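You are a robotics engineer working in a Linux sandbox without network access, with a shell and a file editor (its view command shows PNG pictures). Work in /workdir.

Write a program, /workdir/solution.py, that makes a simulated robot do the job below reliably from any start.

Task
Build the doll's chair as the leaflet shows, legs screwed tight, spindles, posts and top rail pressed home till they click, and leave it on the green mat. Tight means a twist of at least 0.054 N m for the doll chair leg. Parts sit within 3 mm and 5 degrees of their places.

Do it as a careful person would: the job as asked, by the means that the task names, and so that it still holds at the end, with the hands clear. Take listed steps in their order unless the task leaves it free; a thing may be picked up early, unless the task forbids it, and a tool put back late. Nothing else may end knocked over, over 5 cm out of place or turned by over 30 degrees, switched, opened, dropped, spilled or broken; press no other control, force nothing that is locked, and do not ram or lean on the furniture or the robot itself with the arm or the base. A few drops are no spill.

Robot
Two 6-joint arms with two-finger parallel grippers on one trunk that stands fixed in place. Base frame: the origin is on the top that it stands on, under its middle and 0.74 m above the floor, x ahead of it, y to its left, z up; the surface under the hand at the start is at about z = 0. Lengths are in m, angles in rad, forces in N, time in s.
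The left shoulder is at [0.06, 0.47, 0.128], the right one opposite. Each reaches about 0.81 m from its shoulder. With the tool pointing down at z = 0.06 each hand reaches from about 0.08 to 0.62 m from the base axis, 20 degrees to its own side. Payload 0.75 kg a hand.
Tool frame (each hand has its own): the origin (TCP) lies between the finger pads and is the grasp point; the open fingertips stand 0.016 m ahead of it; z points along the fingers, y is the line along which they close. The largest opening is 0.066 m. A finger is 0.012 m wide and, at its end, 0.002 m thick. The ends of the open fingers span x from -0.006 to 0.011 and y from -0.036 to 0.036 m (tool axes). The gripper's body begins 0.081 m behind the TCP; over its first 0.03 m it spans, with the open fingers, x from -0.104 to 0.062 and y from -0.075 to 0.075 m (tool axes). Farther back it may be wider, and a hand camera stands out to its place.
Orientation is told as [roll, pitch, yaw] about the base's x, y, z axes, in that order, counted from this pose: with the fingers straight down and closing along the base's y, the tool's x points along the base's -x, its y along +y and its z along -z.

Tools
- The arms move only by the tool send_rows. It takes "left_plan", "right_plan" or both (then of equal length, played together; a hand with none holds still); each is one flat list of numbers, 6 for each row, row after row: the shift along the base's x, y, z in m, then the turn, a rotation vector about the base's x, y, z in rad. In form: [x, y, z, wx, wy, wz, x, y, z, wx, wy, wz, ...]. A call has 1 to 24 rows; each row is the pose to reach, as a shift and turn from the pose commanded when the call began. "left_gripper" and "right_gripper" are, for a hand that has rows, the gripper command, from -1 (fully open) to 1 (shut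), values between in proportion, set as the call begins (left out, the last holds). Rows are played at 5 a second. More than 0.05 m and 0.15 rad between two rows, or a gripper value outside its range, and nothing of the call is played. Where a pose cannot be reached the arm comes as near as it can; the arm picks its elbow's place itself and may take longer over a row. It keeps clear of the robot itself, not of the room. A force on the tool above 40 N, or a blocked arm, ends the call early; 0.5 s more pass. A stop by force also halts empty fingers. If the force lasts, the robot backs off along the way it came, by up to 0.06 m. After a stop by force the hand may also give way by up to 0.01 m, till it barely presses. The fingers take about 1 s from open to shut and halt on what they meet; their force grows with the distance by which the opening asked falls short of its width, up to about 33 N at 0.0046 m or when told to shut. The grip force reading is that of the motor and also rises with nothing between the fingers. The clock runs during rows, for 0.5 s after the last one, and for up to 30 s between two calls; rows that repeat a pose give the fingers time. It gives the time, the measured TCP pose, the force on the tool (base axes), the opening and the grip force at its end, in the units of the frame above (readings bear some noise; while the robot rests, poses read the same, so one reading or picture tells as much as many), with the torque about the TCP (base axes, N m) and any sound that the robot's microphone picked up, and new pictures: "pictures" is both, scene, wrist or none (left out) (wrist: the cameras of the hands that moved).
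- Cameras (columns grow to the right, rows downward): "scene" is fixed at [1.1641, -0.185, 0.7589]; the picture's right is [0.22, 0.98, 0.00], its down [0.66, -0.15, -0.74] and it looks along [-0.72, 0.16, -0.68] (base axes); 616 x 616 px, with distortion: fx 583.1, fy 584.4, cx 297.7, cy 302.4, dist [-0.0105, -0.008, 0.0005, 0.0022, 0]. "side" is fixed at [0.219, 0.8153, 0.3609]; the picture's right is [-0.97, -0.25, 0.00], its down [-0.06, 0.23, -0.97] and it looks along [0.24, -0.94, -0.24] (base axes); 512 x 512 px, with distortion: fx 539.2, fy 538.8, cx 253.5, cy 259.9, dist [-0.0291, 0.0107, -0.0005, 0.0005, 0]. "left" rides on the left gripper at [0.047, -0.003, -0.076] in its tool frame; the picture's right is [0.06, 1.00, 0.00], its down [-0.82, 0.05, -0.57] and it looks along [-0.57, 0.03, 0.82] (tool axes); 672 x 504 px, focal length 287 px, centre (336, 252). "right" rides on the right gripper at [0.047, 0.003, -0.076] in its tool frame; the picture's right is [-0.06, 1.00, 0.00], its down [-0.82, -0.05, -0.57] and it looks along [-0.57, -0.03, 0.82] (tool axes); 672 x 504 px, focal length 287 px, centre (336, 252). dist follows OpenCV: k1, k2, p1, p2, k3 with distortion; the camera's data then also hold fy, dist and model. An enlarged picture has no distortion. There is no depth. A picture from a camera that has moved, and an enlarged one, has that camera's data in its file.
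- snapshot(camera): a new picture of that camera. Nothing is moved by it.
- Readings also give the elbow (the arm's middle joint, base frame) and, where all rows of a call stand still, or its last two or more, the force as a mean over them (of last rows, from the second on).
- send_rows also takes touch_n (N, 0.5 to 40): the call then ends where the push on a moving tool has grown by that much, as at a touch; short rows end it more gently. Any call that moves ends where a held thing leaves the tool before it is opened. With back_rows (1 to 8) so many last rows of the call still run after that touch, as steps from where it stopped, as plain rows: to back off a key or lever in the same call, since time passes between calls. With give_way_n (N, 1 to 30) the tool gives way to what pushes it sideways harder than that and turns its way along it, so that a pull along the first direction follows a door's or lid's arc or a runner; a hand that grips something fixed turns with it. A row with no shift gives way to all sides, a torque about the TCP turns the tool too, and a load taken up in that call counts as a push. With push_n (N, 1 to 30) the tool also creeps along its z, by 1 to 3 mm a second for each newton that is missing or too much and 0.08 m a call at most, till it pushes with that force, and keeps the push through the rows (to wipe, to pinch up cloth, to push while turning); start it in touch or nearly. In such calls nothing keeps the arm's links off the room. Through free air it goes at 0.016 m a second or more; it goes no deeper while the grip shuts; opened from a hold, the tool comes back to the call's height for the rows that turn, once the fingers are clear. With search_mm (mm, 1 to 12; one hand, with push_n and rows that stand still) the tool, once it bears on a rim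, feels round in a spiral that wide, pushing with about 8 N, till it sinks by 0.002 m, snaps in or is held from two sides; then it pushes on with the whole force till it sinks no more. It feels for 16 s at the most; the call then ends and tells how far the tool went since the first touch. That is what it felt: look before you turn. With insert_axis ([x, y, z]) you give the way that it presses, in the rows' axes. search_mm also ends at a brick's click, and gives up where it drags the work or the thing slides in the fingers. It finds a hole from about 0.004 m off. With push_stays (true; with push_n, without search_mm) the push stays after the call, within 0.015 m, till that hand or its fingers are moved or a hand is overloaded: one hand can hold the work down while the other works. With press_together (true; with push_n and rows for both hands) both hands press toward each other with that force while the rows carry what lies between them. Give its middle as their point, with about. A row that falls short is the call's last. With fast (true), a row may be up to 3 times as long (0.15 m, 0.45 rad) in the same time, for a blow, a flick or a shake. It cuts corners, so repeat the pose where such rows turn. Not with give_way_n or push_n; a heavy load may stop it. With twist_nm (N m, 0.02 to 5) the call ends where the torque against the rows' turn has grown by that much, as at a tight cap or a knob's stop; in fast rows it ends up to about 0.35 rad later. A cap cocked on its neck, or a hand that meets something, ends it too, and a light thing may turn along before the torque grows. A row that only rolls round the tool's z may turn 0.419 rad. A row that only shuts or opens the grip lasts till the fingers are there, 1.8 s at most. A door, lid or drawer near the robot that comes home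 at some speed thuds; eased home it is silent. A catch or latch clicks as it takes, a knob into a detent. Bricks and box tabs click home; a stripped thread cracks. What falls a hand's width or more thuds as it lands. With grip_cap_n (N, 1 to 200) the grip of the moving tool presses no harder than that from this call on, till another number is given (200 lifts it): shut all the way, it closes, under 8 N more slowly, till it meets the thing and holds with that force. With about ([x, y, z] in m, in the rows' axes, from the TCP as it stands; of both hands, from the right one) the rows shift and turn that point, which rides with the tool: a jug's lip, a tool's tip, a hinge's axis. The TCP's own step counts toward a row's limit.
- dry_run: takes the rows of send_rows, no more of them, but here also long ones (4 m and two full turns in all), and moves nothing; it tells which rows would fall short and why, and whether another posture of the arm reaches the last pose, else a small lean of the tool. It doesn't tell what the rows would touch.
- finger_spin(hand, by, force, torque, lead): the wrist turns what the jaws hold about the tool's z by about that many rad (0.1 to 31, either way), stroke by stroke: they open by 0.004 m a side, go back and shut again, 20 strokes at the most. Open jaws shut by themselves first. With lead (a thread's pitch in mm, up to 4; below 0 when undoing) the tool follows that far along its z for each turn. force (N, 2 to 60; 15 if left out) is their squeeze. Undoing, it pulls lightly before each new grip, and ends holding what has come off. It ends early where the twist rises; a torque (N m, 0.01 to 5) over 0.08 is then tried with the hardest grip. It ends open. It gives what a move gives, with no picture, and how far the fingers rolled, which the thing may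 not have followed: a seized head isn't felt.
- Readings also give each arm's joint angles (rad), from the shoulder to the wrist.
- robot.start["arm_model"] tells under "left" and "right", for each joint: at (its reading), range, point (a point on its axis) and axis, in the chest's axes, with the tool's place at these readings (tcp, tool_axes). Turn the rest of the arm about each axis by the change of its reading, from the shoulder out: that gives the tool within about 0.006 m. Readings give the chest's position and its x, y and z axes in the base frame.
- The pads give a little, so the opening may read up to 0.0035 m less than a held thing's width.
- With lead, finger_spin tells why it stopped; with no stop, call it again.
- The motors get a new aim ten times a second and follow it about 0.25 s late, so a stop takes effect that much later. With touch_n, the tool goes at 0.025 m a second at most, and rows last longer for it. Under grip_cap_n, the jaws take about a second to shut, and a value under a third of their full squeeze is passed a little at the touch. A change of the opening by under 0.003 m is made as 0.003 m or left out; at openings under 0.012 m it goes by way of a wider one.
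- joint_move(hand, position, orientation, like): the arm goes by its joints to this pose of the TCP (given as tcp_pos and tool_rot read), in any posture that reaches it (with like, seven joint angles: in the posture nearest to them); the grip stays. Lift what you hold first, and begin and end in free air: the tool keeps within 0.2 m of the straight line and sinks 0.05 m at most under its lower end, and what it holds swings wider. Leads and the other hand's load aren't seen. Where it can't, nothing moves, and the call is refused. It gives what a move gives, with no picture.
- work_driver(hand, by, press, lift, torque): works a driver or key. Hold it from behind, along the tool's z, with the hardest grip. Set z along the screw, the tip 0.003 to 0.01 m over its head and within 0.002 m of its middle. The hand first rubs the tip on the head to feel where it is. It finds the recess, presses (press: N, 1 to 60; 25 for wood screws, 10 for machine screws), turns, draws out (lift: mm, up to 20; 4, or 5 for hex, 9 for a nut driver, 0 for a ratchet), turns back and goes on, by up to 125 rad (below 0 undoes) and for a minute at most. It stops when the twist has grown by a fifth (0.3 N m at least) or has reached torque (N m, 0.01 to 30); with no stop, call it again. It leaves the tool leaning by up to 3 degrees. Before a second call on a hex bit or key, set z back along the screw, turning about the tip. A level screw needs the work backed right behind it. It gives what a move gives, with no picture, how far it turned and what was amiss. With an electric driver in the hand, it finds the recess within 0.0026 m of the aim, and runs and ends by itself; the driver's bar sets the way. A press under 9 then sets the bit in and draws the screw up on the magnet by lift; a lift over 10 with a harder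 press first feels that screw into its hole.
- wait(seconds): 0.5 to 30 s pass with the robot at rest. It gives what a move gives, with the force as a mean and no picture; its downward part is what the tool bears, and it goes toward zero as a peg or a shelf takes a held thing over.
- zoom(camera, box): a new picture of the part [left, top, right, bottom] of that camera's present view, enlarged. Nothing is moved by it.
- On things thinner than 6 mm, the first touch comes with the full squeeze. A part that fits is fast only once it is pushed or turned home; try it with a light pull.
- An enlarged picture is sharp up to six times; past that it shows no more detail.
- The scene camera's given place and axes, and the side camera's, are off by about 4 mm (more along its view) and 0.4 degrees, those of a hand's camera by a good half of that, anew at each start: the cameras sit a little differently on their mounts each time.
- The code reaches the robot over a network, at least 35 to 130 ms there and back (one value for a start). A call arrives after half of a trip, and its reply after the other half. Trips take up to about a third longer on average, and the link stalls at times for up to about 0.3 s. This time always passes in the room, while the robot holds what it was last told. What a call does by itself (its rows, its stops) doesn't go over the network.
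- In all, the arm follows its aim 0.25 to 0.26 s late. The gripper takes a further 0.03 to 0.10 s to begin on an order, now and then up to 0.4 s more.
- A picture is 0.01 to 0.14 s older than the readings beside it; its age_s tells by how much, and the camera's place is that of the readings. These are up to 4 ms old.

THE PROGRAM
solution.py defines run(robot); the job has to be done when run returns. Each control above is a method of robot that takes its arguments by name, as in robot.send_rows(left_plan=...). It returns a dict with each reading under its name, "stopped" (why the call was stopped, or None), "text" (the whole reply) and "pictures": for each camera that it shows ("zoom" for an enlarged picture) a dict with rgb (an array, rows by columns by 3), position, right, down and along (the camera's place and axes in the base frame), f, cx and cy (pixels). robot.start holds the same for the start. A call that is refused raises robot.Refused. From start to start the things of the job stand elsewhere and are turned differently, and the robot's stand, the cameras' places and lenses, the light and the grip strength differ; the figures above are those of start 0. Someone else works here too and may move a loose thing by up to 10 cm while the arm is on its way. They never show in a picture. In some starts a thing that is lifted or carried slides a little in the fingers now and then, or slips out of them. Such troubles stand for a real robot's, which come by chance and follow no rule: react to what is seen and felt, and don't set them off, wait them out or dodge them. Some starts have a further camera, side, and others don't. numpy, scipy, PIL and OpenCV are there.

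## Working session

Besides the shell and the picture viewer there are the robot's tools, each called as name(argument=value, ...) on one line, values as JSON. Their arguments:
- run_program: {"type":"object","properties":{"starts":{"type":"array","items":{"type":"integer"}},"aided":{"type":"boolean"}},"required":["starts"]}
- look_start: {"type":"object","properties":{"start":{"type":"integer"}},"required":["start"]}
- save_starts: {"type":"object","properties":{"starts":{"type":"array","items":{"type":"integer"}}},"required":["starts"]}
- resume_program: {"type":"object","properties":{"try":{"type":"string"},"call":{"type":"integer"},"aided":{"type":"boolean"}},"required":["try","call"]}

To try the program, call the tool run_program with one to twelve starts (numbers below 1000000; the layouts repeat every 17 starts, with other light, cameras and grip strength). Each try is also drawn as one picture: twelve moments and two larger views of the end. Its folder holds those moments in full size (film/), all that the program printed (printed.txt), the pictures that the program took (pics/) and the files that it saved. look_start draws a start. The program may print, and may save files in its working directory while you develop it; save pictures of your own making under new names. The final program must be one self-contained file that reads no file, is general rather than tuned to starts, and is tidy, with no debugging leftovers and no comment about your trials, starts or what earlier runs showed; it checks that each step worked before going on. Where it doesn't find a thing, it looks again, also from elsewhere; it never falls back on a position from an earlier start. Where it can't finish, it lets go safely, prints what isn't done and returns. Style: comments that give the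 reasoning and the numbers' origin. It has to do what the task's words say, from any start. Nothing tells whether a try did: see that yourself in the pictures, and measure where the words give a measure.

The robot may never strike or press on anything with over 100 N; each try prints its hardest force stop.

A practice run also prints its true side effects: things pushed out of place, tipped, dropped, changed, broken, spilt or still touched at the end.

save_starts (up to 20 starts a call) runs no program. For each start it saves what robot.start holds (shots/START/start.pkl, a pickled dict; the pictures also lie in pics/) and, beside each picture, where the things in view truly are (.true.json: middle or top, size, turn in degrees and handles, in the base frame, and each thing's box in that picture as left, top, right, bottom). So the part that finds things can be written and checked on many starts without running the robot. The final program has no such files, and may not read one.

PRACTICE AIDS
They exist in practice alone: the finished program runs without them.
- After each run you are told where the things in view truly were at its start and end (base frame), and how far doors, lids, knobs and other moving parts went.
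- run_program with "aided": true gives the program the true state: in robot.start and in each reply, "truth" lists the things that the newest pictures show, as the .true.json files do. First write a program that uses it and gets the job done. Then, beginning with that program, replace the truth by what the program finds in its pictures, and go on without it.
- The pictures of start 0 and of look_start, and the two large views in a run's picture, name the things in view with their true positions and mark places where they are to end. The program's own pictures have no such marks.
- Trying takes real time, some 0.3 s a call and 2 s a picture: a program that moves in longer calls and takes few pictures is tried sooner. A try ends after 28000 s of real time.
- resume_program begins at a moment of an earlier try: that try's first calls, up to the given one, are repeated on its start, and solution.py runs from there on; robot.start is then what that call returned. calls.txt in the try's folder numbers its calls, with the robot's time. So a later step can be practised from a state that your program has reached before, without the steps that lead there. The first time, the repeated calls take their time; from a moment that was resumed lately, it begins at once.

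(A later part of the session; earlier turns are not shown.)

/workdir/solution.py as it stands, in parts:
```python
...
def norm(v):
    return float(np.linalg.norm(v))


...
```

run_program(starts=[153,154,155,156,157,158,159,160,161,162,164,166])

```text
start 153: the program ran to its end; ended at 1660 s after 1185 calls; force stops 0; side effects: none; picture: runs/056_start153/film.png
truly, at the start (base frame, m): green mat top [0.434, -0.086, 0.005], turned 139.0 degrees; doll chair seat middle [0.434, -0.086, 0.016], turned 139.0 degrees; doll chair leg middle [0.743, -0.251, 0.074], turned 139.0 degrees; doll chair leg middle [0.675, -0.192, 0.074], turned 139.0 degrees; doll chair leg middle [0.694, -0.308, 0.074], turned 139.0 degrees; doll chair leg middle [0.626, -0.249, 0.074], turned 139.0 degrees; corner post middle [0.261, 0.074, 0.069], turned 145.0 degrees; thin spindle middle [0.325, 0.139, 0.069], turned 145.0 degrees; thin spindle middle [0.284, 0.167, 0.069], turned 145.0 degrees; thin spindle middle [0.212, 0.108, 0.069], turned 145.0 degrees; thin spindle middle [0.243, 0.196, 0.069], turned 145.0 degrees; thin spindle middle [0.202, 0.225, 0.069], turned 145.0 degrees; corner post middle [0.163, 0.142, 0.069], turned 145.0 degrees; top rail middle [0.602, -0.345, 0.021], turned 139.0 degrees; leaflet middle [0.189, -0.297, 0.133], turned 144.0 degrees; spindle tray middle [0.223, 0.124, 0.008], turned 145.0 degrees
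truly, at the end (base frame, m): green mat top [0.433, -0.088, 0.005], turned 139.0 degrees; doll chair seat middle [0.419, -0.069, 0.141], turned 26.0 degrees; doll chair leg middle [0.492, -0.087, 0.071], turned 19.0 degrees; doll chair leg middle [0.449, -0.01, 0.071], turned 25.0 degrees; doll chair leg middle [0.355, -0.055, 0.071], turned -60.0 degrees; doll chair leg middle [0.388, -0.137, 0.071], turned 26.0 degrees; corner post middle [0.462, -0.009, 0.205], turned 169.0 degrees; thin spindle middle [0.396, -0.019, 0.205], turned 145.0 degrees; thin spindle middle [0.377, -0.03, 0.205], turned 145.0 degrees; thin spindle middle [0.437, -0.008, 0.205], turned -175.0 degrees; thin spindle middle [0.361, -0.045, 0.205], turned 144.0 degrees; thin spindle middle [0.415, -0.012, 0.205], turned 166.0 degrees; corner post middle [0.346, -0.064, 0.205], turned -96.0 degrees; top rail middle [0.401, -0.03, 0.273], turned 26.0 degrees; leaflet middle [0.189, -0.297, 0.133], turned 144.0 degrees; leg tray middle [0.619, -0.297, 0.008], turned 139.0 degrees
The chair is built and stands on the mat.

start 154: the program ran to its end; ended at 1742 s after 1212 calls; force stops 0; side effects: none; picture: runs/056_start154/film.png
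truly, at the start (base frame, m): green mat top [0.386, -0.073, 0.005], turned -130.0 degrees; doll chair seat middle [0.386, -0.073, 0.016], turned -130.0 degrees; doll chair leg middle [0.732, -0.221, 0.074], turned 150.0 degrees; doll chair leg middle [0.654, -0.175, 0.074], turned 150.0 degrees; doll chair leg middle [0.694, -0.285, 0.074], turned 150.0 degrees; doll chair leg middle [0.616, -0.24, 0.074], turned 150.0 degrees; corner post middle [0.235, 0.073, 0.069], turned 129.0 degrees; thin spindle middle [0.315, 0.117, 0.069], turned 129.0 degrees; thin spindle middle [0.283, 0.156, 0.069], turned 129.0 degrees; thin spindle middle [0.197, 0.12, 0.069], turned 129.0 degrees; thin spindle middle [0.252, 0.195, 0.069], turned 129.0 degrees; thin spindle middle [0.221, 0.235, 0.069], turned 129.0 degrees; corner post middle [0.16, 0.167, 0.069], turned 129.0 degrees; top rail middle [0.61, -0.339, 0.021], turned 150.0 degrees; spindle tray middle [0.213, 0.132, 0.008], turned 129.0 degrees; green mat middle [0.386, -0.073, 0.003], turned -130.0 degrees
truly, at the end (base frame, m): green mat top [0.383, -0.074, 0.005], turned -129.0 degrees; doll chair seat middle [0.372, -0.053, 0.141], turned 31.0 degrees; doll chair leg middle [0.346, -0.124, 0.071], turned 22.0 degrees; doll chair leg middle [0.307, -0.045, 0.071], turned -69.0 degrees; doll chair leg middle [0.396, 0.008, 0.071], turned 44.0 degrees; doll chair leg middle [0.446, -0.064, 0.071], turned 31.0 degrees; corner post middle [0.298, -0.054, 0.205], turned -131.0 degrees; thin spindle middle [0.344, -0.005, 0.205], turned 122.0 degrees; thin spindle middle [0.312, -0.034, 0.205], turned 120.0 degrees; thin spindle middle [0.384, 0.009, 0.205], turned 141.0 degrees; thin spindle middle [0.363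, 0.004, 0.205], turned 130.0 degrees; thin spindle middle [0.327, -0.018, 0.205], turned 130.0 degrees; corner post middle [0.409, 0.011, 0.205], turned 161.0 degrees; top rail middle [0.35, -0.015, 0.273], turned 30.0 degrees; leaflet middle [0.174, -0.245, 0.133], turned 136.0 degrees; leg tray middle [0.619, -0.282, 0.008], turned 150.0 degrees
The chair is built and stands on the mat.

start 155: the program ran to its end; ended at 1779 s after 1199 calls; force stops 0; side effects: none; picture: runs/056_start155/film.png
truly, at the start (base frame, m): green mat top [0.411, -0.058, 0.005], turned -37.0 degrees; doll chair seat middle [0.411, -0.058, 0.016], turned -37.0 degrees; doll chair leg middle [0.711, -0.229, 0.074], turned 137.0 degrees; doll chair leg middle [0.645, -0.168, 0.074], turned 137.0 degrees; doll chair leg middle [0.66, -0.284, 0.074], turned 137.0 degrees; doll chair leg middle [0.594, -0.222, 0.074], turned 137.0 degrees; corner post middle [0.246, 0.089, 0.069], turned 130.0 degrees; thin spindle middle [0.325, 0.136, 0.069], turned 130.0 degrees; thin spindle middle [0.293, 0.174, 0.069], turned 130.0 degrees; thin spindle middle [0.208, 0.135, 0.069], turned 130.0 degrees; thin spindle middle [0.26, 0.212, 0.069], turned 130.0 degrees; thin spindle middle [0.228, 0.25, 0.069], turned 130.0 degrees; corner post middle [0.169, 0.181, 0.069], turned 130.0 degrees; top rail middle [0.566, -0.318, 0.021], turned 137.0 degrees; leaflet middle [0.192, -0.283, 0.133], turned 124.0 degrees; spindle tray middle [0.223, 0.148, 0.008], turned 130.0 degrees
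truly, at the end (base frame, m): green mat top [0.408, -0.06, 0.005], turned -37.0 degrees; doll chair seat middle [0.392, -0.04, 0.141], turned 33.0 degrees; doll chair leg middle [0.327, -0.036, 0.071], turned -49.0 degrees; doll chair leg middle [0.37, -0.112, 0.071], turned 50.0 degrees; doll chair leg middle [0.467, -0.049, 0.071], turned 33.0 degrees; doll chair leg middle [0.414, 0.022, 0.071], turned -125.0 degrees; corner post middle [0.319, -0.045, 0.205], turned -128.0 degrees; thin spindle middle [0.362, 0.005, 0.205], turned 132.0 degrees; thin spindle middle [0.331, -0.024, 0.205], turned 133.0 degrees; thin spindle middle [0.402, 0.021, 0.205], turned 145.0 degrees; thin spindle middle [0.381, 0.015, 0.205], turned 132.0 degrees; thin spindle middle [0.346, -0.008, 0.205], turned 143.0 degrees; corner post middle [0.426, 0.024, 0.205], turned 174.0 degrees; top rail middle [0.368, -0.004, 0.273], turned 33.0 degrees; leaflet middle [0.192, -0.283, 0.133], turned 124.0 degrees; leg tray middle [0.586, -0.274, 0.008], turned 137.0 degrees
The chair is built and stands on the mat.

start 156: the simulator could not run this start; take another

start 157: the simulator could not run this start; take another

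start 158: the program ran to its end; ended at 1873 s after 1222 calls; force stops 0; side effects: none; picture: runs/056_start158/film.png
truly, at the start (base frame, m): green mat top [0.387, -0.087, 0.005], turned 32.0 degrees; doll chair seat middle [0.387, -0.087, 0.016], turned 32.0 degrees; doll chair leg middle [0.719, -0.229, 0.074], turned 131.0 degrees; doll chair leg middle [0.66, -0.161, 0.074], turned 131.0 degrees; doll chair leg middle [0.662, -0.278, 0.074], turned 131.0 degrees; doll chair leg middle [0.603, -0.21, 0.074], turned 131.0 degrees; corner post middle [0.237, 0.078, 0.069], turned 133.0 degrees; thin spindle middle [0.313, 0.128, 0.069], turned 133.0 degrees; thin spindle middle [0.279, 0.165, 0.069], turned 133.0 degrees; thin spindle middle [0.196, 0.122, 0.069], turned 133.0 degrees; thin spindle middle [0.245, 0.201, 0.069], turned 133.0 degrees; thin spindle middle [0.211, 0.238, 0.069], turned 133.0 degrees; corner post middle [0.155, 0.165, 0.069], turned 133.0 degrees; top rail middle [0.579, -0.316, 0.021], turned 108.0 degrees; leaflet middle [0.166, -0.22, 0.133], turned 135.0 degrees; spindle tray middle [0.211, 0.135, 0.008], turned 133.0 degrees
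truly, at the end (base frame, m): doll chair seat middle [0.37, -0.067, 0.141], turned 31.0 degrees; doll chair leg middle [0.394, -0.006, 0.071], turned -130.0 degrees; doll chair leg middle [0.444, -0.078, 0.071], turned 31.0 degrees; doll chair leg middle [0.344, -0.137, 0.071], turned 48.0 degrees; doll chair leg middle [0.304, -0.059, 0.071], turned -49.0 degrees; corner post middle [0.406, -0.003, 0.205], turned 152.0 degrees; thin spindle middle [0.361, -0.01, 0.205], turned 129.0 degrees; thin spindle middle [0.342, -0.019, 0.205], turned 131.0 degrees; thin spindle middle [0.382, -0.005, 0.205], turned 157.0 degrees; thin spindle middle [0.309, -0.048, 0.205], turned 129.0 degrees; thin spindle middle [0.324, -0.032, 0.205], turned 133.0 degrees; corner post middle [0.296, -0.068, 0.205], turned -107.0 degrees; top rail middle [0.347, -0.029, 0.273], turned 30.0 degrees; leg tray middle [0.592, -0.264, 0.008], turned 131.0 degrees; leaflet middle [0.166, -0.22, 0.133], turned 135.0 degrees
The chair is built and stands on the mat.

start 159: the program ran to its end; ended at 1761 s after 1237 calls; force stops 0; side effects: none; picture: runs/056_start159/film.png
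truly, at the start (base frame, m): green mat top [0.444, -0.053, 0.005], turned 147.0 degrees; doll chair seat middle [0.444, -0.053, 0.016], turned 147.0 degrees; doll chair leg middle [0.73, -0.24, 0.074], turned 132.0 degrees; doll chair leg middle [0.67, -0.173, 0.074], turned 132.0 degrees; doll chair leg middle [0.674, -0.29, 0.074], turned 132.0 degrees; doll chair leg middle [0.614, -0.223, 0.074], turned 132.0 degrees; corner post middle [0.247, 0.076, 0.069], turned 134.0 degrees; thin spindle middle [0.322, 0.128, 0.069], turned 134.0 degrees; thin spindle middle [0.287, 0.164, 0.069], turned 134.0 degrees; thin spindle middle [0.205, 0.119, 0.069], turned 134.0 degrees; thin spindle middle [0.252, 0.199, 0.069], turned 134.0 degrees; thin spindle middle [0.217, 0.235, 0.069], turned 134.0 degrees; corner post middle [0.163, 0.162, 0.069], turned 134.0 degrees; top rail middle [0.578, -0.316, 0.021], turned 132.0 degrees; leaflet middle [0.19, -0.293, 0.133], turned 148.0 degrees; spindle tray middle [0.219, 0.133, 0.008], turned 134.0 degrees
truly, at the end (base frame, m): green mat top [0.441, -0.054, 0.005], turned 147.0 degrees; doll chair seat middle [0.425, -0.034, 0.141], turned 28.0 degrees; doll chair leg middle [0.452, 0.026, 0.071], turned -132.0 degrees; doll chair leg middle [0.36, -0.023, 0.071], turned -36.0 degrees; doll chair leg middle [0.396, -0.104, 0.071], turned 27.0 degrees; doll chair leg middle [0.499, -0.049, 0.071], turned 45.0 degrees; corner post middle [0.465, 0.028, 0.205], turned 159.0 degrees; thin spindle middle [0.399, 0.015, 0.205], turned 137.0 degrees; thin spindle middle [0.366, -0.012, 0.205], turned 138.0 degrees; thin spindle middle [0.44, 0.027, 0.205], turned 179.0 degrees; thin spindle middle [0.419, 0.023, 0.205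], turned 137.0 degrees; thin spindle middle [0.382, 0.003, 0.205], turned 138.0 degrees; corner post middle [0.352, -0.032, 0.205], turned -91.0 degrees; top rail middle [0.405, 0.004, 0.273], turned 28.0 degrees; leaflet middle [0.19, -0.293, 0.133], turned 148.0 degrees; leg tray middle [0.604, -0.277, 0.008], turned 131.0 degrees
The chair is built and stands on the mat.

start 160: the program ran to its end; ended at 1728 s after 1228 calls; force stops 0; side effects: none; picture: runs/056_start160/film.png
truly, at the start (base frame, m): green mat top [0.409, -0.084, 0.005], turned 131.0 degrees; doll chair seat middle [0.409, -0.084, 0.016], turned 131.0 degrees; doll chair leg middle [0.751, -0.271, 0.074], turned 121.0 degrees; doll chair leg middle [0.704, -0.194, 0.074], turned 121.0 degrees; doll chair leg middle [0.687, -0.31, 0.074], turned 121.0 degrees; doll chair leg middle [0.64, -0.233, 0.074], turned 121.0 degrees; corner post middle [0.255, 0.076, 0.069], turned 138.0 degrees; thin spindle middle [0.326, 0.133, 0.069], turned 138.0 degrees; thin spindle middle [0.289, 0.167, 0.069], turned 138.0 degrees; thin spindle middle [0.21, 0.116, 0.069], turned 138.0 degrees; thin spindle middle [0.252, 0.2, 0.069], turned 138.0 degrees; thin spindle middle [0.214, 0.233, 0.069], turned 138.0 degrees; corner post middle [0.166, 0.156, 0.069], turned 138.0 degrees; top rail middle [0.576, -0.322, 0.021], turned 106.0 degrees; leaflet middle [0.153, -0.264, 0.133], turned 145.0 degrees; spindle tray middle [0.224, 0.131, 0.008], turned 138.0 degrees
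truly, at the end (base frame, m): green mat top [0.406, -0.085, 0.005], turned 131.0 degrees; doll chair seat middle [0.396, -0.065, 0.141], turned 33.0 degrees; doll chair leg middle [0.471, -0.074, 0.071], turned 39.0 degrees; doll chair leg middle [0.417, -0.003, 0.071], turned -106.0 degrees; doll chair leg middle [0.33, -0.06, 0.071], turned -40.0 degrees; doll chair leg middle [0.374, -0.137, 0.071], turned 33.0 degrees; corner post middle [0.322, -0.07, 0.205], turned -130.0 degrees; thin spindle middle [0.384, -0.009, 0.205], turned 142.0 degrees; thin spindle middle [0.366, -0.019, 0.205], turned 132.0 degrees; thin spindle middle [0.405, -0.003, 0.205], turned -174.0 degrees; thin spindle middle [0.335, -0.049, 0.205], turned 144.0 degrees; thin spindle middle [0.349, -0.032, 0.205], turned 153.0 degrees; corner post middle [0.43, 0.0, 0.205], turned 164.0 degrees; top rail middle [0.372, -0.029, 0.273], turned 33.0 degrees; leg tray middle [0.62, -0.288, 0.008], turned 121.0 degrees; leaflet middle [0.153, -0.264, 0.133], turned 145.0 degrees
The chair is built and stands on the mat.

start 161: the program ran to its end; ended at 1873 s after 1294 calls; force stops 0; side effects: none; picture: runs/056_start161/film.png
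truly, at the start (base frame, m): green mat top [0.462, -0.083, 0.005], turned -46.0 degrees; doll chair seat middle [0.462, -0.083, 0.016], turned -46.0 degrees; doll chair leg middle [0.756, -0.259, 0.074], turned 143.0 degrees; doll chair leg middle [0.684, -0.204, 0.074], turned 143.0 degrees; doll chair leg middle [0.711, -0.318, 0.074], turned 143.0 degrees; doll chair leg middle [0.639, -0.264, 0.074], turned 143.0 degrees; corner post middle [0.23, 0.086, 0.069], turned 129.0 degrees; thin spindle middle [0.309, 0.131, 0.069], turned 129.0 degrees; thin spindle middle [0.278, 0.17, 0.069], turned 129.0 degrees; thin spindle middle [0.192, 0.133, 0.069], turned 129.0 degrees; thin spindle middle [0.247, 0.209, 0.069], turned 129.0 degrees; thin spindle middle [0.216, 0.248, 0.069], turned 129.0 degrees; corner post middle [0.155, 0.18, 0.069], turned 129.0 degrees; top rail middle [0.621, -0.362, 0.021], turned 143.0 degrees; green mat middle [0.462, -0.083, 0.003], turned -46.0 degrees; spindle tray middle [0.208, 0.146, 0.008], turned 129.0 degrees
truly, at the end (base frame, m): green mat top [0.46, -0.084, 0.005], turned -46.0 degrees; doll chair seat middle [0.446, -0.066, 0.141], turned 36.0 degrees; doll chair leg middle [0.521, -0.071, 0.071], turned 10.0 degrees; doll chair leg middle [0.427, -0.139, 0.071], turned 52.0 degrees; doll chair leg middle [0.38, -0.064, 0.071], turned -54.0 degrees; doll chair leg middle [0.464, -0.003, 0.071], turned 95.0 degrees; corner post middle [0.476, 0.001, 0.205], turned 155.0 degrees; thin spindle middle [0.398, -0.035, 0.205], turned 138.0 degrees; thin spindle middle [0.384, -0.052, 0.205], turned 136.0 degrees; thin spindle middle [0.452, -0.003, 0.205], turned 164.0 degrees; thin spindle middle [0.413, -0.021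, 0.205], turned 138.0 degrees; thin spindle middle [0.432, -0.011, 0.205], turned 145.0 degrees; corner post middle [0.373, -0.074, 0.205], turned -94.0 degrees; top rail middle [0.42, -0.031, 0.273], turned 35.0 degrees; leaflet middle [0.177, -0.286, 0.133], turned 142.0 degrees; leg tray middle [0.635, -0.309, 0.008], turned 143.0 degrees
The chair is built and stands on the mat.

start 162: the simulator could not run this start; take another

start 164: the simulator could not run this start; take another

start 166: the program ran to its end; ended at 1775 s after 1285 calls; force stops 0; side effects: none; picture: runs/056_start166/film.png
truly, at the start (base frame, m): green mat top [0.498, -0.12, 0.005], turned 49.0 degrees; doll chair seat middle [0.498, -0.12, 0.016], turned 49.0 degrees; doll chair leg middle [0.772, -0.295, 0.074], turned 130.0 degrees; doll chair leg middle [0.714, -0.226, 0.074], turned 130.0 degrees; doll chair leg middle [0.714, -0.343, 0.074], turned 130.0 degrees; doll chair leg middle [0.656, -0.274, 0.074], turned 130.0 degrees; corner post middle [0.289, 0.05, 0.069], turned 140.0 degrees; thin spindle middle [0.358, 0.11, 0.069], turned 140.0 degrees; thin spindle middle [0.32, 0.142, 0.069], turned 140.0 degrees; thin spindle middle [0.243, 0.089, 0.069], turned 140.0 degrees; thin spindle middle [0.282, 0.174, 0.069], turned 140.0 degrees; thin spindle middle [0.243, 0.206, 0.069], turned 140.0 degrees; corner post middle [0.197, 0.128, 0.069], turned 140.0 degrees; top rail middle [0.597, -0.401, 0.021], turned 141.0 degrees; spindle tray middle [0.256, 0.104, 0.008], turned 140.0 degrees; leaflet middle [0.217, -0.296, 0.133], turned 133.0 degrees
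truly, at the end (base frame, m): green mat top [0.498, -0.121, 0.005], turned 49.0 degrees; doll chair seat middle [0.481, -0.1, 0.141], turned 36.0 degrees; doll chair leg middle [0.556, -0.105, 0.071], turned 25.0 degrees; doll chair leg middle [0.5, -0.038, 0.071], turned -109.0 degrees; doll chair leg middle [0.415, -0.098, 0.071], turned -31.0 degrees; doll chair leg middle [0.462, -0.173, 0.071], turned -16.0 degrees; corner post middle [0.512, -0.034, 0.205], turned 68.0 degrees; thin spindle middle [0.449, -0.056, 0.205], turned 156.0 degrees; thin spindle middle [0.433, -0.07, 0.205], turned 155.0 degrees; thin spindle middle [0.488, -0.038, 0.205], turned 177.0 degrees; thin spindle middle [0.42, -0.087, 0.205], turned 166.0 degrees; thin spindle middle [0.467, -0.045, 0.205], turned 169.0 degrees; corner post middle [0.408, -0.109, 0.205], turned -94.0 degrees; top rail middle [0.456, -0.065, 0.273], turned 36.0 degrees; leaflet middle [0.217, -0.296, 0.133], turned 133.0 degrees; leg tray middle [0.643, -0.323, 0.008], turned 130.0 degrees
The chair is built and stands on the mat.
```

```bash
cd /workdir; ls runs/056_start153 runs/056_start153/film; for d in runs/055_start* runs/056_start*; do echo "$d: $(cat $d/printed.txt | tr '\n' '|')"; done; cat mont.py | head -30
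```

```text
runs/056_start153:
calls.txt
film
film.png
pics
printed.txt
solution.py

runs/056_start153/film:
00_0s.png
01_32s.png
02_88s.png
03_160s.png
04_261s.png
05_403s.png
06_551s.png
07_720s.png
08_889s.png
09_1094s.png
10_1353s.png
11_1660s.png
runs/055_start136: The chair is built and stands on the mat.|
runs/055_start137: The chair is built and stands on the mat.|
runs/055_start141: The chair is built and stands on the mat.|
runs/055_start142: The chair is built and stands on the mat.|
runs/055_start143: The chair is built and stands on the mat.|
runs/055_start146: The chair is built and stands on the mat.|
runs/055_start148: The chair is built and stands on the mat.|
runs/055_start150: The chair is built and stands on the mat.|
runs/055_start152: The chair is built and stands on the mat.|
runs/056_start153: The chair is built and stands on the mat.|
runs/056_start154: The chair is built and stands on the mat.|
runs/056_start155: The chair is built and stands on the mat.|
runs/056_start158: The chair is built and stands on the mat.|
runs/056_start159: The chair is built and stands on the mat.|
runs/056_start160: The chair is built and stands on the mat.|
runs/056_start161: The chair is built and stands on the mat.|
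runs/056_start166: The chair is built and stands on the mat.|
import sys
from PIL import Image, ImageDraw
def mont(files,out,n=3,scale=1.0,label=True):
    ims=[Image.open(f).convert('RGB') for f in files]
    w=max(i.width for i in ims); h=max(i.height for i in ims)
    w=int(w*scale);h=int(h*scale)
    W=Image.new('RGB',(w*n,h*((len(ims)+n-1)//n)))
    for k,(i,f) in enumerate(zip(ims,files)):
        i=i.resize((int(i.width*scale),int(i.height*scale)),Image.LANCZOS)
        if label: ImageDraw.Draw(i).text((3,3),'/'.join(f.split('/')[-3:]),fill=(255,0,255))
        W.paste(i,((k%n)*w,(k//n)*h))
    W.save(out)
if __name__=='__main__':
    mont(sys.argv[4:],sys.argv[1],int(sys.argv[2]),float(sys.argv[3]))
```

View /workdir/runs/056_start166/film.png

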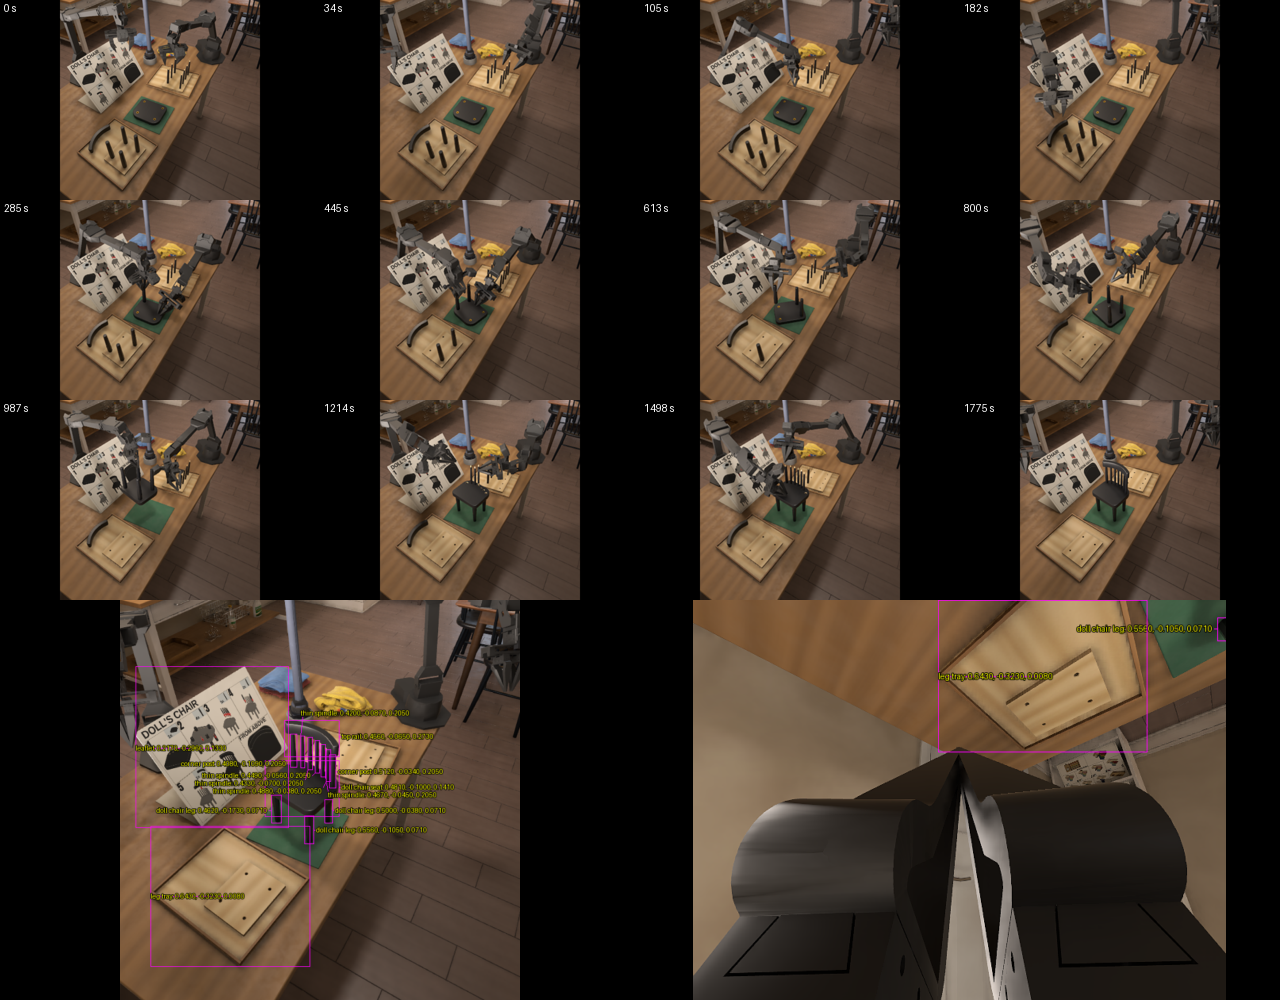

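```bash
cd /workdir; mkdir -p view; rm -f view/end17.png; python3 - <<'E'
import glob
from PIL import Image, ImageDraw
fs=sorted(glob.glob('runs/055_start*/film/11_*.png')+glob.glob('runs/056_start*/film/11_*.png'))
print(len(fs), Image.open(fs[0]).size)
n=5; S=380
W=Image.new('RGB',(S*n,S*((len(fs)+n-1)//n)))
for k,f in enumerate(fs):
    im=Image.open(f).convert('RGB'); w,h=im.size
    im=im.crop((int(.15*w),int(.12*h),int(.85*w),int(.82*h))).resize((S,S),Image.LANCZOS)
    ImageDraw.Draw(im).text((3,3),f.split('/')[1],fill=(255,0,255))
    W.paste(im,((k%n)*S,(k//n)*S))
W.save('view/end17.png')
E
cat > /tmp/geo.py <<'E'
import numpy as np
D={
153:dict(mat=(.433,-.088,139),seat=(.419,-.069,26),legs=[(.492,-.087),(.449,-.01),(.355,-.055),(.388,-.137)],up=[(.462,-.009),(.396,-.019),(.377,-.03),(.437,-.008),(.361,-.045),(.415,-.012),(.346,-.064)],rail=(.401,-.03,26)),
154:dict(mat=(.383,-.074,-129),seat=(.372,-.053,31),legs=[(.346,-.124),(.307,-.045),(.396,.008),(.446,-.064)],up=[(.298,-.054),(.344,-.005),(.312,-.034),(.384,.009),(.363,.004),(.327,-.018),(.409,.011)],rail=(.35,-.015,30)),
155:dict(mat=(.408,-.06,-37),seat=(.392,-.04,33),legs=[(.327,-.036),(.37,-.112),(.467,-.049),(.414,.022)],up=[(.319,-.045),(.362,.005),(.331,-.024),(.402,.021),(.381,.015),(.346,-.008),(.426,.024)],rail=(.368,-.004,33)),
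158:dict(mat=(.387,-.087,32),seat=(.37,-.067,31),legs=[(.394,-.006),(.444,-.078),(.344,-.137),(.304,-.059)],up=[(.406,-.003),(.361,-.01),(.342,-.019),(.382,-.005),(.309,-.048),(.324,-.032),(.296,-.068)],rail=(.347,-.029,30)),
159:dict(mat=(.441,-.054,147),seat=(.425,-.034,28),legs=[(.452,.026),(.36,-.023),(.396,-.104),(.499,-.049)],up=[(.465,.028),(.399,.015),(.366,-.012),(.44,.027),(.419,.023),(.382,.003),(.352,-.032)],rail=(.405,.004,28)),
160:dict(mat=(.406,-.085,131),seat=(.396,-.065,33),legs=[(.471,-.074),(.417,-.003),(.33,-.06),(.374,-.137)],up=[(.322,-.07),(.384,-.009),(.366,-.019),(.405,-.003),(.335,-.049),(.349,-.032),(.43,0)],rail=(.372,-.029,33)),
161:dict(mat=(.46,-.084,-46),seat=(.446,-.066,36),legs=[(.521,-.071),(.427,-.139),(.38,-.064),(.464,-.003)],up=[(.476,.001),(.398,-.035),(.384,-.052),(.452,-.003),(.413,-.021),(.432,-.011),(.373,-.074)],rail=(.42,-.031,35)),
166:dict(mat=(.498,-.121,49),seat=(.481,-.1,36),legs=[(.556,-.105),(.5,-.038),(.415,-.098),(.462,-.173)],up=[(.512,-.034),(.449,-.056),(.433,-.07),(.488,-.038),(.42,-.087),(.467,-.045),(.408,-.109)],rail=(.456,-.065,36)),
}
def loc(p,o):
    a=np.radians(o[2]);R=np.array([[np.cos(a),np.sin(a)],[-np.sin(a),np.cos(a)]])
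    return (np.array(p,float).reshape(-1,2)-o[:2])@R.T*1000
A=[]
for k,d in D.items():
    L=loc(d['legs'],d['seat']);L=L[np.argsort(L[:,0]+.01*L[:,1]*100*0+np.sign(L[:,1])*1000)]
    U=loc(d['up'],d['seat']);U=U[np.argsort(U[:,0])]
    Rl=loc(d['rail'][:2],d['seat'])
    A.append(np.vstack([L,U,Rl]))
    print(k,'feet in the mat frame, max |x|,|y| mm',np.abs(loc(d['legs'],d['mat'])).max(0).round(0),'rail-seat deg',d['rail'][2]-d['seat'][2])
A=np.array(A);m=A.mean(0);print(m.round(1));print('largest departure from the mean place, mm',np.linalg.norm(A-m,axis=2).max().round(1))
E
python3 /tmp/geo.py; grep -n -i "mat" solution.py | grep -i -E "half|size|MAT_" | head
```

```text
17 (640, 400)
153 feet in the mat frame, max |x|,|y| mm [81. 69.] rail-seat deg 0
154 feet in the mat frame, max |x|,|y| mm [72. 77.] rail-seat deg -1
155 feet in the mat frame, max |x|,|y| mm [79. 69.] rail-seat deg 0
158 feet in the mat frame, max |x|,|y| mm [63. 68.] rail-seat deg -1
159 feet in the mat frame, max |x|,|y| mm [85. 73.] rail-seat deg 0
160 feet in the mat frame, max |x|,|y| mm [69. 62.] rail-seat deg 0
161 feet in the mat frame, max |x|,|y| mm [70. 62.] rail-seat deg -1
166 feet in the mat frame, max |x|,|y| mm [64. 78.] rail-seat deg 0
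[[-58.2 -47.8]
 [ 57.9 -48. ]
 [-52.1  40.2]
 [ 52.   40. ]
 [-64.   36.3]
 [-42.   47.1]
 [-21.   53. ]
 [  0.2  55.1]
 [ 21.2  53. ]
 [ 42.   46.7]
 [ 64.1  35.8]
 [  0.1  43.4]]
largest departure from the mean place, mm 1.5
860:MAT_TOP, RACK_TOP = 0.005, 0.015
1076:    name, half, floor, tint = "mat", np.array([0.11, 0.1]), MAT_TOP, ([GREEN], 999)
1099:    return pose([x, y, MAT_TOP + SEAT_SIZE[2] / 2], rot(EZ * yaw) @ FLIPPED)
2055:                path.append(shifted(T, EZ * max(MAT_TOP + 0.025 - np.min(apply(T, load[:, :3])[:, 2] - load[:, 3]), 0)))
2289:        place = np.r_[self.mat.T[:2, 3], MAT_TOP + STOOL_HEIGHT - SEAT_SIZE[2] / 2] + 0.025 * level(towards)
2493:        return np.all(np.abs(feet) < Mat.half - 0.004) and norm(off[:3]) < 0.03 and norm(off[3:]) < 0.4
```

View /workdir/view/end17.png

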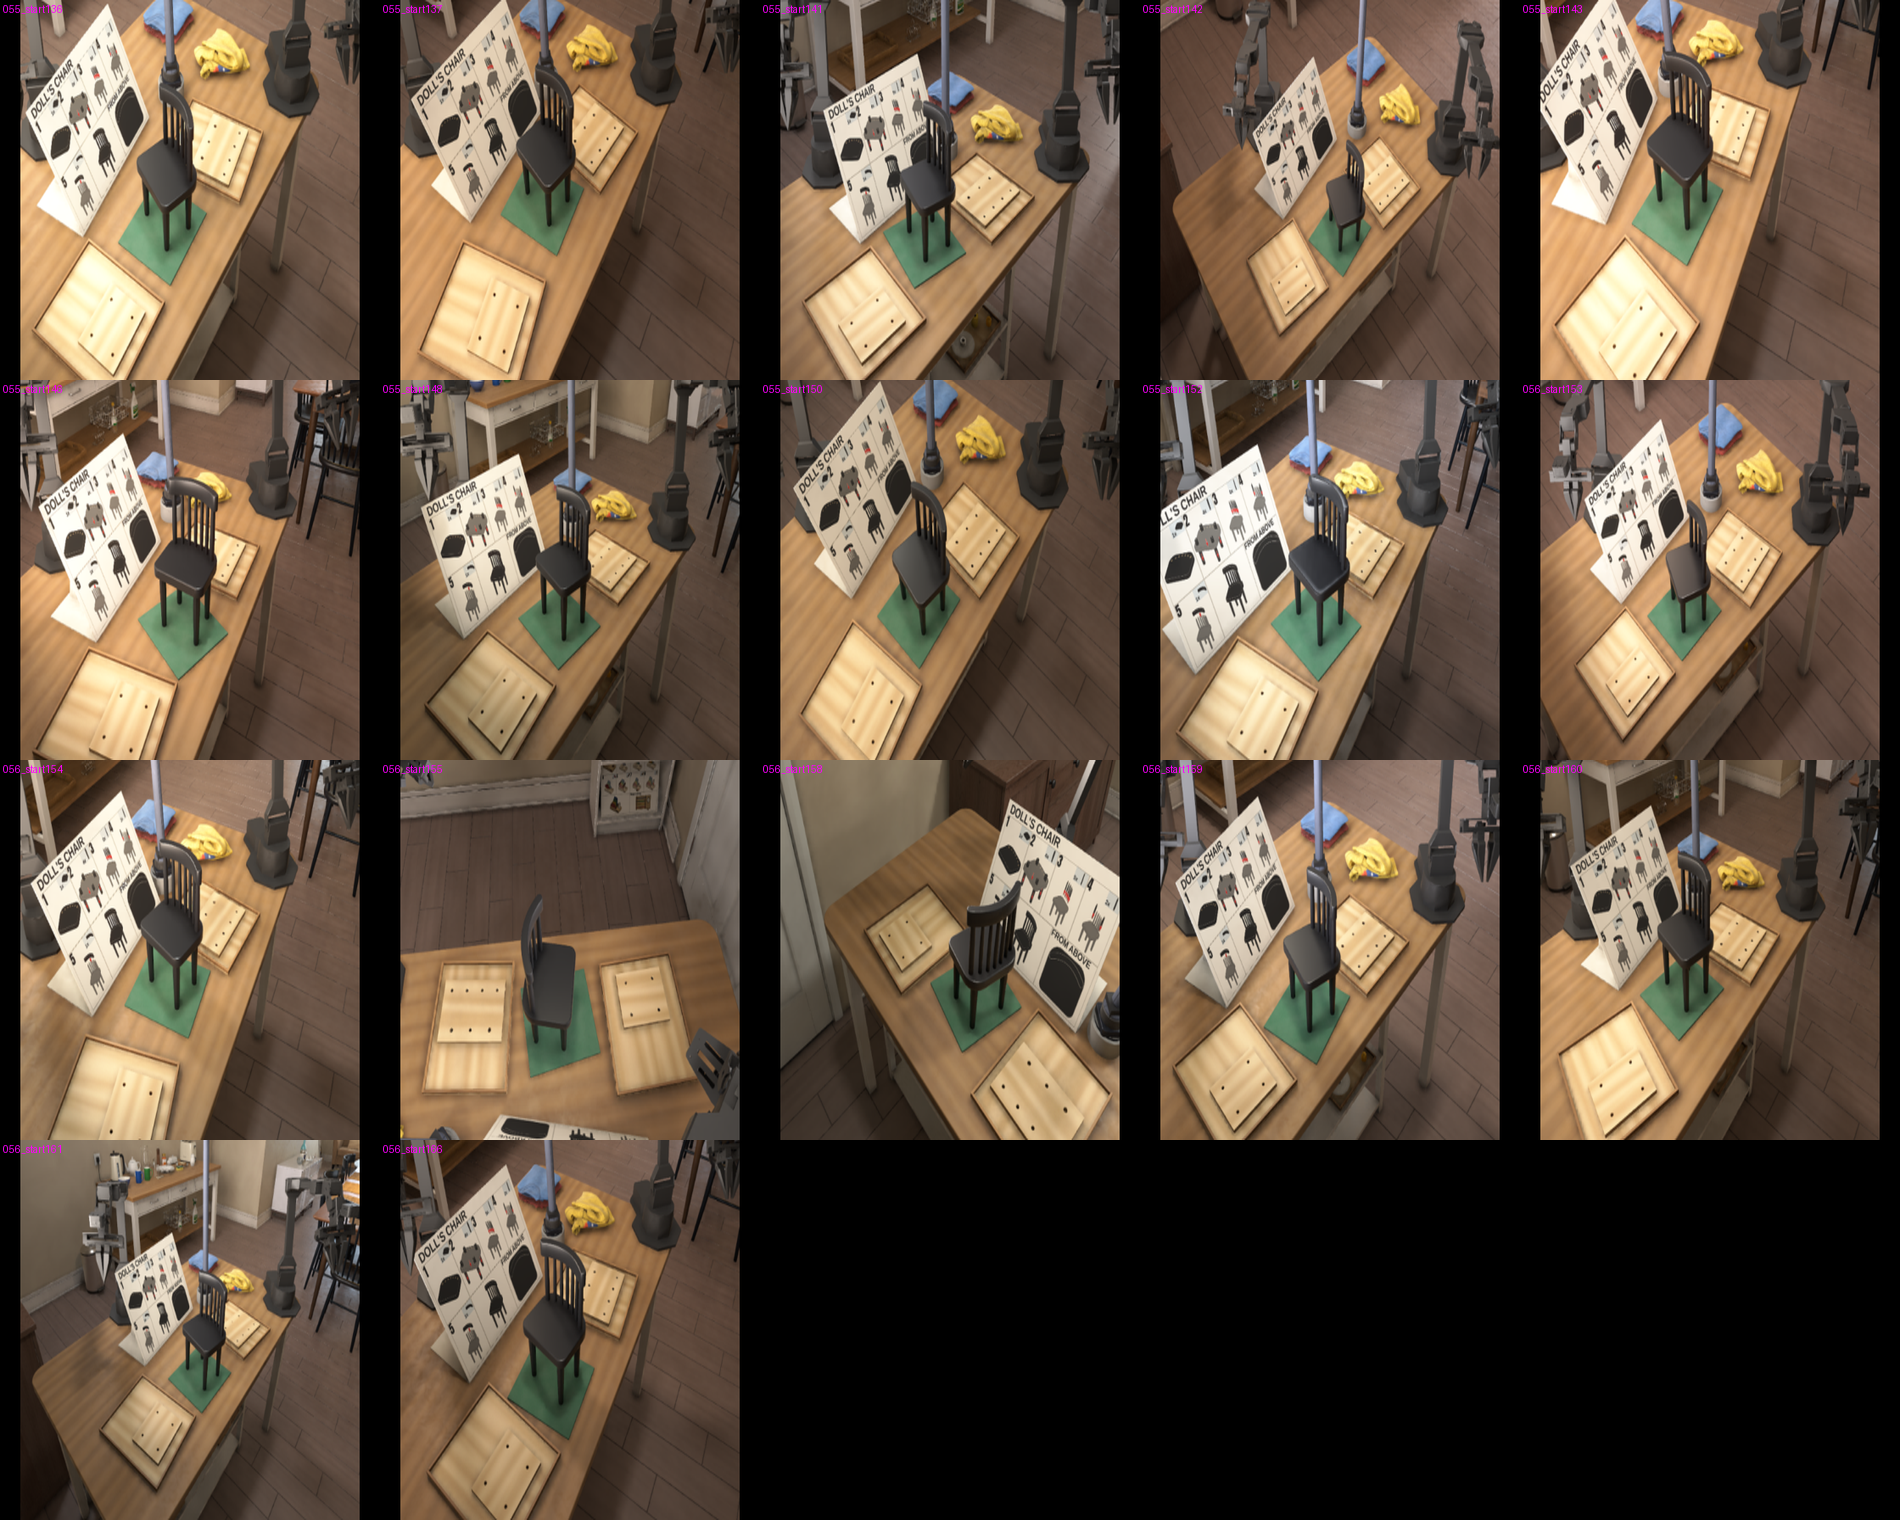

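```bash
cd /workdir; head -c 900 runs/056_start153/calls.txt; echo; echo ...; grep -n "print(" solution.py; echo; cat runs/055_start*/calls.txt runs/056_start*/calls.txt | sed -E 's/[-0-9.]+//g' | cut -c1-140 | sort | uniq -c | sort -rn | head -30; for d in runs/055_start* runs/056_start*; do cmp -s $d/solution.py solution.py || echo "differs $d"; done
```

```text
1 0.8 s joint_move
2 4.2 s send_rows
3 9.0 s send_rows
4 9.7 s joint_move
5 12.9 s send_rows
6 16.3 s send_rows
7 16.3 s snapshot
8 17.5 s zoom
9 17.6 s snapshot
10 19.1 s zoom
11 19.2 s zoom
12 19.8 s zoom
13 19.9 s snapshot
14 21.3 s zoom
15 21.4 s snapshot
16 24.8 s zoom
17 24.9 s zoom
18 26.4 s zoom
19 26.6 s zoom
20 26.7 s zoom
21 32.2 s send_rows
22 35.9 s send_rows
23 36.0 s zoom
24 38.8 s send_rows
25 38.9 s zoom
26 44.3 s send_rows
27 44.3 s zoom
28 47.3 s send_rows
29 47.4 s zoom
30 52.6 s send_rows
31 52.6 s zoom
32 58.1 s send_rows
33 61.6 s send_rows
34 61.7 s zoom
35 67.1 s send_rows
36 69.2 s send_rows
37 69.3 s zoom
38 74.7 s send_rows
39 76.4 s send_rows
40 76.5 s zoom
41 79.3 s send_rows
42 79.3 s zoom
43 82.3 s send_rows
44 82.4 s zoom
45 87.9 s send_rows
46 90.4 s send_rows
47 90.6 s zoom
48 90.7 s zoom
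49 90.8 s zoom
50 96.3 s send_rows
51 100.4 s send_rows
52 100.5 
...
2575:            print(f"While {what}: {trouble}")
2603:        print("Not done:", "; ".join(left + ["the finished chair was not seen standing on the mat"]))
2612:                return print("The chair is built and stands on the mat.")

  16744   s send_rows
   4040   s zoom
     72   s snapshot
     34   s joint_move
```

```bash
cd /workdir; sed -n 2495,2619p solution.py; grep -n -i "thud\|slip\|left the\|leaves" solution.py | head -40
```

```text
    def shift_chair(self):
        self.locate([self.mat])
        self.move_work(self.arms, self.edge_grips(), self.standing())

    def finish(self):
        for arm in self.arms:
            self.park(arm)
        self.locate([self.mat])
        if not self.place_work(self.look_at_work()):
            raise Trouble("the chair does not look as it should")
        self.done = self.well_placed()

    def free_hands(self):
        """Draw the hands off whatever they touch. They keep a load that they still hold."""
        for arm in sorted(self.arms, key=lambda arm: arm.squeeze < 5):
            load = self.load(arm)
            if load is not None and not arm.holds():
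                load.attach(None)
                load.lost, arm.bias, load = True, arm.unloaded, None
            if load is None and arm.opening > 0.004:
                arm.grip(min(arm.opening + (0.005 if arm.opening < 0.013 else 0.02), 0.066))
            for way in (EZ,) if load or arm.opening < 0.004 else (-arm.T[:3, 2], EZ):
                T = shifted(arm.T, way * 0.04)
                if arm.straight(arm.T, T, arm.q):
                    arm.glide(T, 0.006, free=False)
                    break
            arm.swing(arm.q - arm.lag(arm.q, arm.way))  # after a stop, the commanded pose is not known
        self.tangled = False

    def look_round(self):
        for arm in self.arms:
            self.park(arm)
        self.locate(self.work)
        self.take_stock()
        self.unsure = False

    def put_work_down(self):
        arm = self.seat.parent
        self.park(self.other(arm))
        goals = [(upturned_seat(*self.mat.T[:2, 3], yaw), 0.5) for yaw in ROUND]
        goals += [] if self.loose(Leg, arm) else self.standing()
        held = Seat if arm.grasp > 0.019 else Leg
        move = self.hangs() and self.plan_move([arm], [(inv(self.seat.local), held, 1)], goals)
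        if not move:
            return self.let_go(arm)
        self.carry_work(move)
        self.set_down(move)

    def next_step(self):
        """What is due now, in words and as a call, going by what is known of the work."""
        started = next((part for part in self.work[1:] if not part.fast), None)
        if self.tangled:
            return "freeing the hands", self.free_hands
        if not self.ready:
            return "finding the parts", self.prepare
        if self.seat.parent is not None:
            return "putting the work down", self.put_work_down
        if self.unsure:
            return "looking how things stand", self.look_round
        if isinstance(started, Leg):
            return "screwing a leg tight", lambda: self.screw(started)
        if self.loose(Leg, self.right):
            return "fitting a leg", self.fit_leg
        if self.seat.T[2, 2] < -0.9:
            return "standing the stool up", self.stand_up
        if not self.well_placed():
            return "standing the chair on the mat", self.shift_chair
        if started is not None:
            return f"pressing the {started.name} home", lambda: self.press_again(started)
        for kind, hole in UPRIGHTS:
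            if self.vacant(hole):
                return f"fitting a {kind.name}", lambda: self.fit_upright(kind, hole)
        if self.loose(Rail, self.right):
            return "fitting the top rail", self.fit_rail
        return "taking the last look", self.finish

    def attempt(self, what, step):
        try:
            step()
        except Exception as trouble:  # whatever it is, the hands must not be left as they are
            print(f"While {what}: {trouble}")
            self.tangled = self.unsure = True
            return False
        return True

    def let_go(self, arm):
        """The last resort: lower a hand's load to the table where it is, as far as the arm reaches, and open."""
        gap = min(part.corners()[:, 2].min() for part in self.parts if part.rides_with(arm))
        lower = [shifted(arm.T, -EZ * drop) for drop in np.linspace(gap - 0.01, 0, 12)]
        arm.glide(next(T for T in lower if arm.straight(arm.T, T, arm.q)), 0.003, free=False)
        load = self.load(arm)
        load.attach(None)
        load.lost, arm.bias = True, arm.unloaded
        self.release(arm, 0.02)

    def give_up(self):
        self.attempt("freeing the hands", self.free_hands)
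        for arm in self.arms:
            if self.seat.parent is arm:
                self.attempt("putting the work down", self.put_work_down)
            else:
                self.attempt("laying a part down", lambda: self.put_aside(arm))
            if self.load(arm) is not None:
                self.attempt("letting go", lambda: self.let_go(arm))
            self.attempt("clearing the hands", lambda: self.park(arm))
        wanted = collections.Counter(leg=4, spindle=5, post=2, rail=1)
        wanted.subtract(part.name for part in self.work[1:] if part.fast)
        left = [f"{name}s to fit: {count}" for name, count in wanted.items() if count]
        print("Not done:", "; ".join(left + ["the finished chair was not seen standing on the mat"]))

    def build(self):
        failures = collections.Counter()
        for _ in range(150):  # 20 steps do the job when nothing goes wrong
            what, step = self.next_step()
            stage = what, len(self.work)
            failures[stage] += not self.attempt(what, step)
            if self.done:
                return print("The chair is built and stands on the mat.")
            if failures[stage] > 5:
                break
        self.give_up()


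def run(robot):
    Job(robot).build()
1106:def pair_up(expected, found, slip, tolerance):
1107:    """Index pairs of expected and found points that agree after one common shift up to slip."""
1112:        score = len(near) - gaps.min(1)[near].mean() / tolerance / 2 - norm(shift) / slip / 2
1113:        if norm(shift) < slip and score > best[0]:
2122:            raise Trouble("the work slipped out of the fingers")
2214:        """Turn a leg in, with the TCP at that spot, until it resists. Held with 18 N it slips at about
2444:        """Pressing leaves uprights leaning by up to 5 mm, and the rail's holes catch a tenon from 2 mm
```

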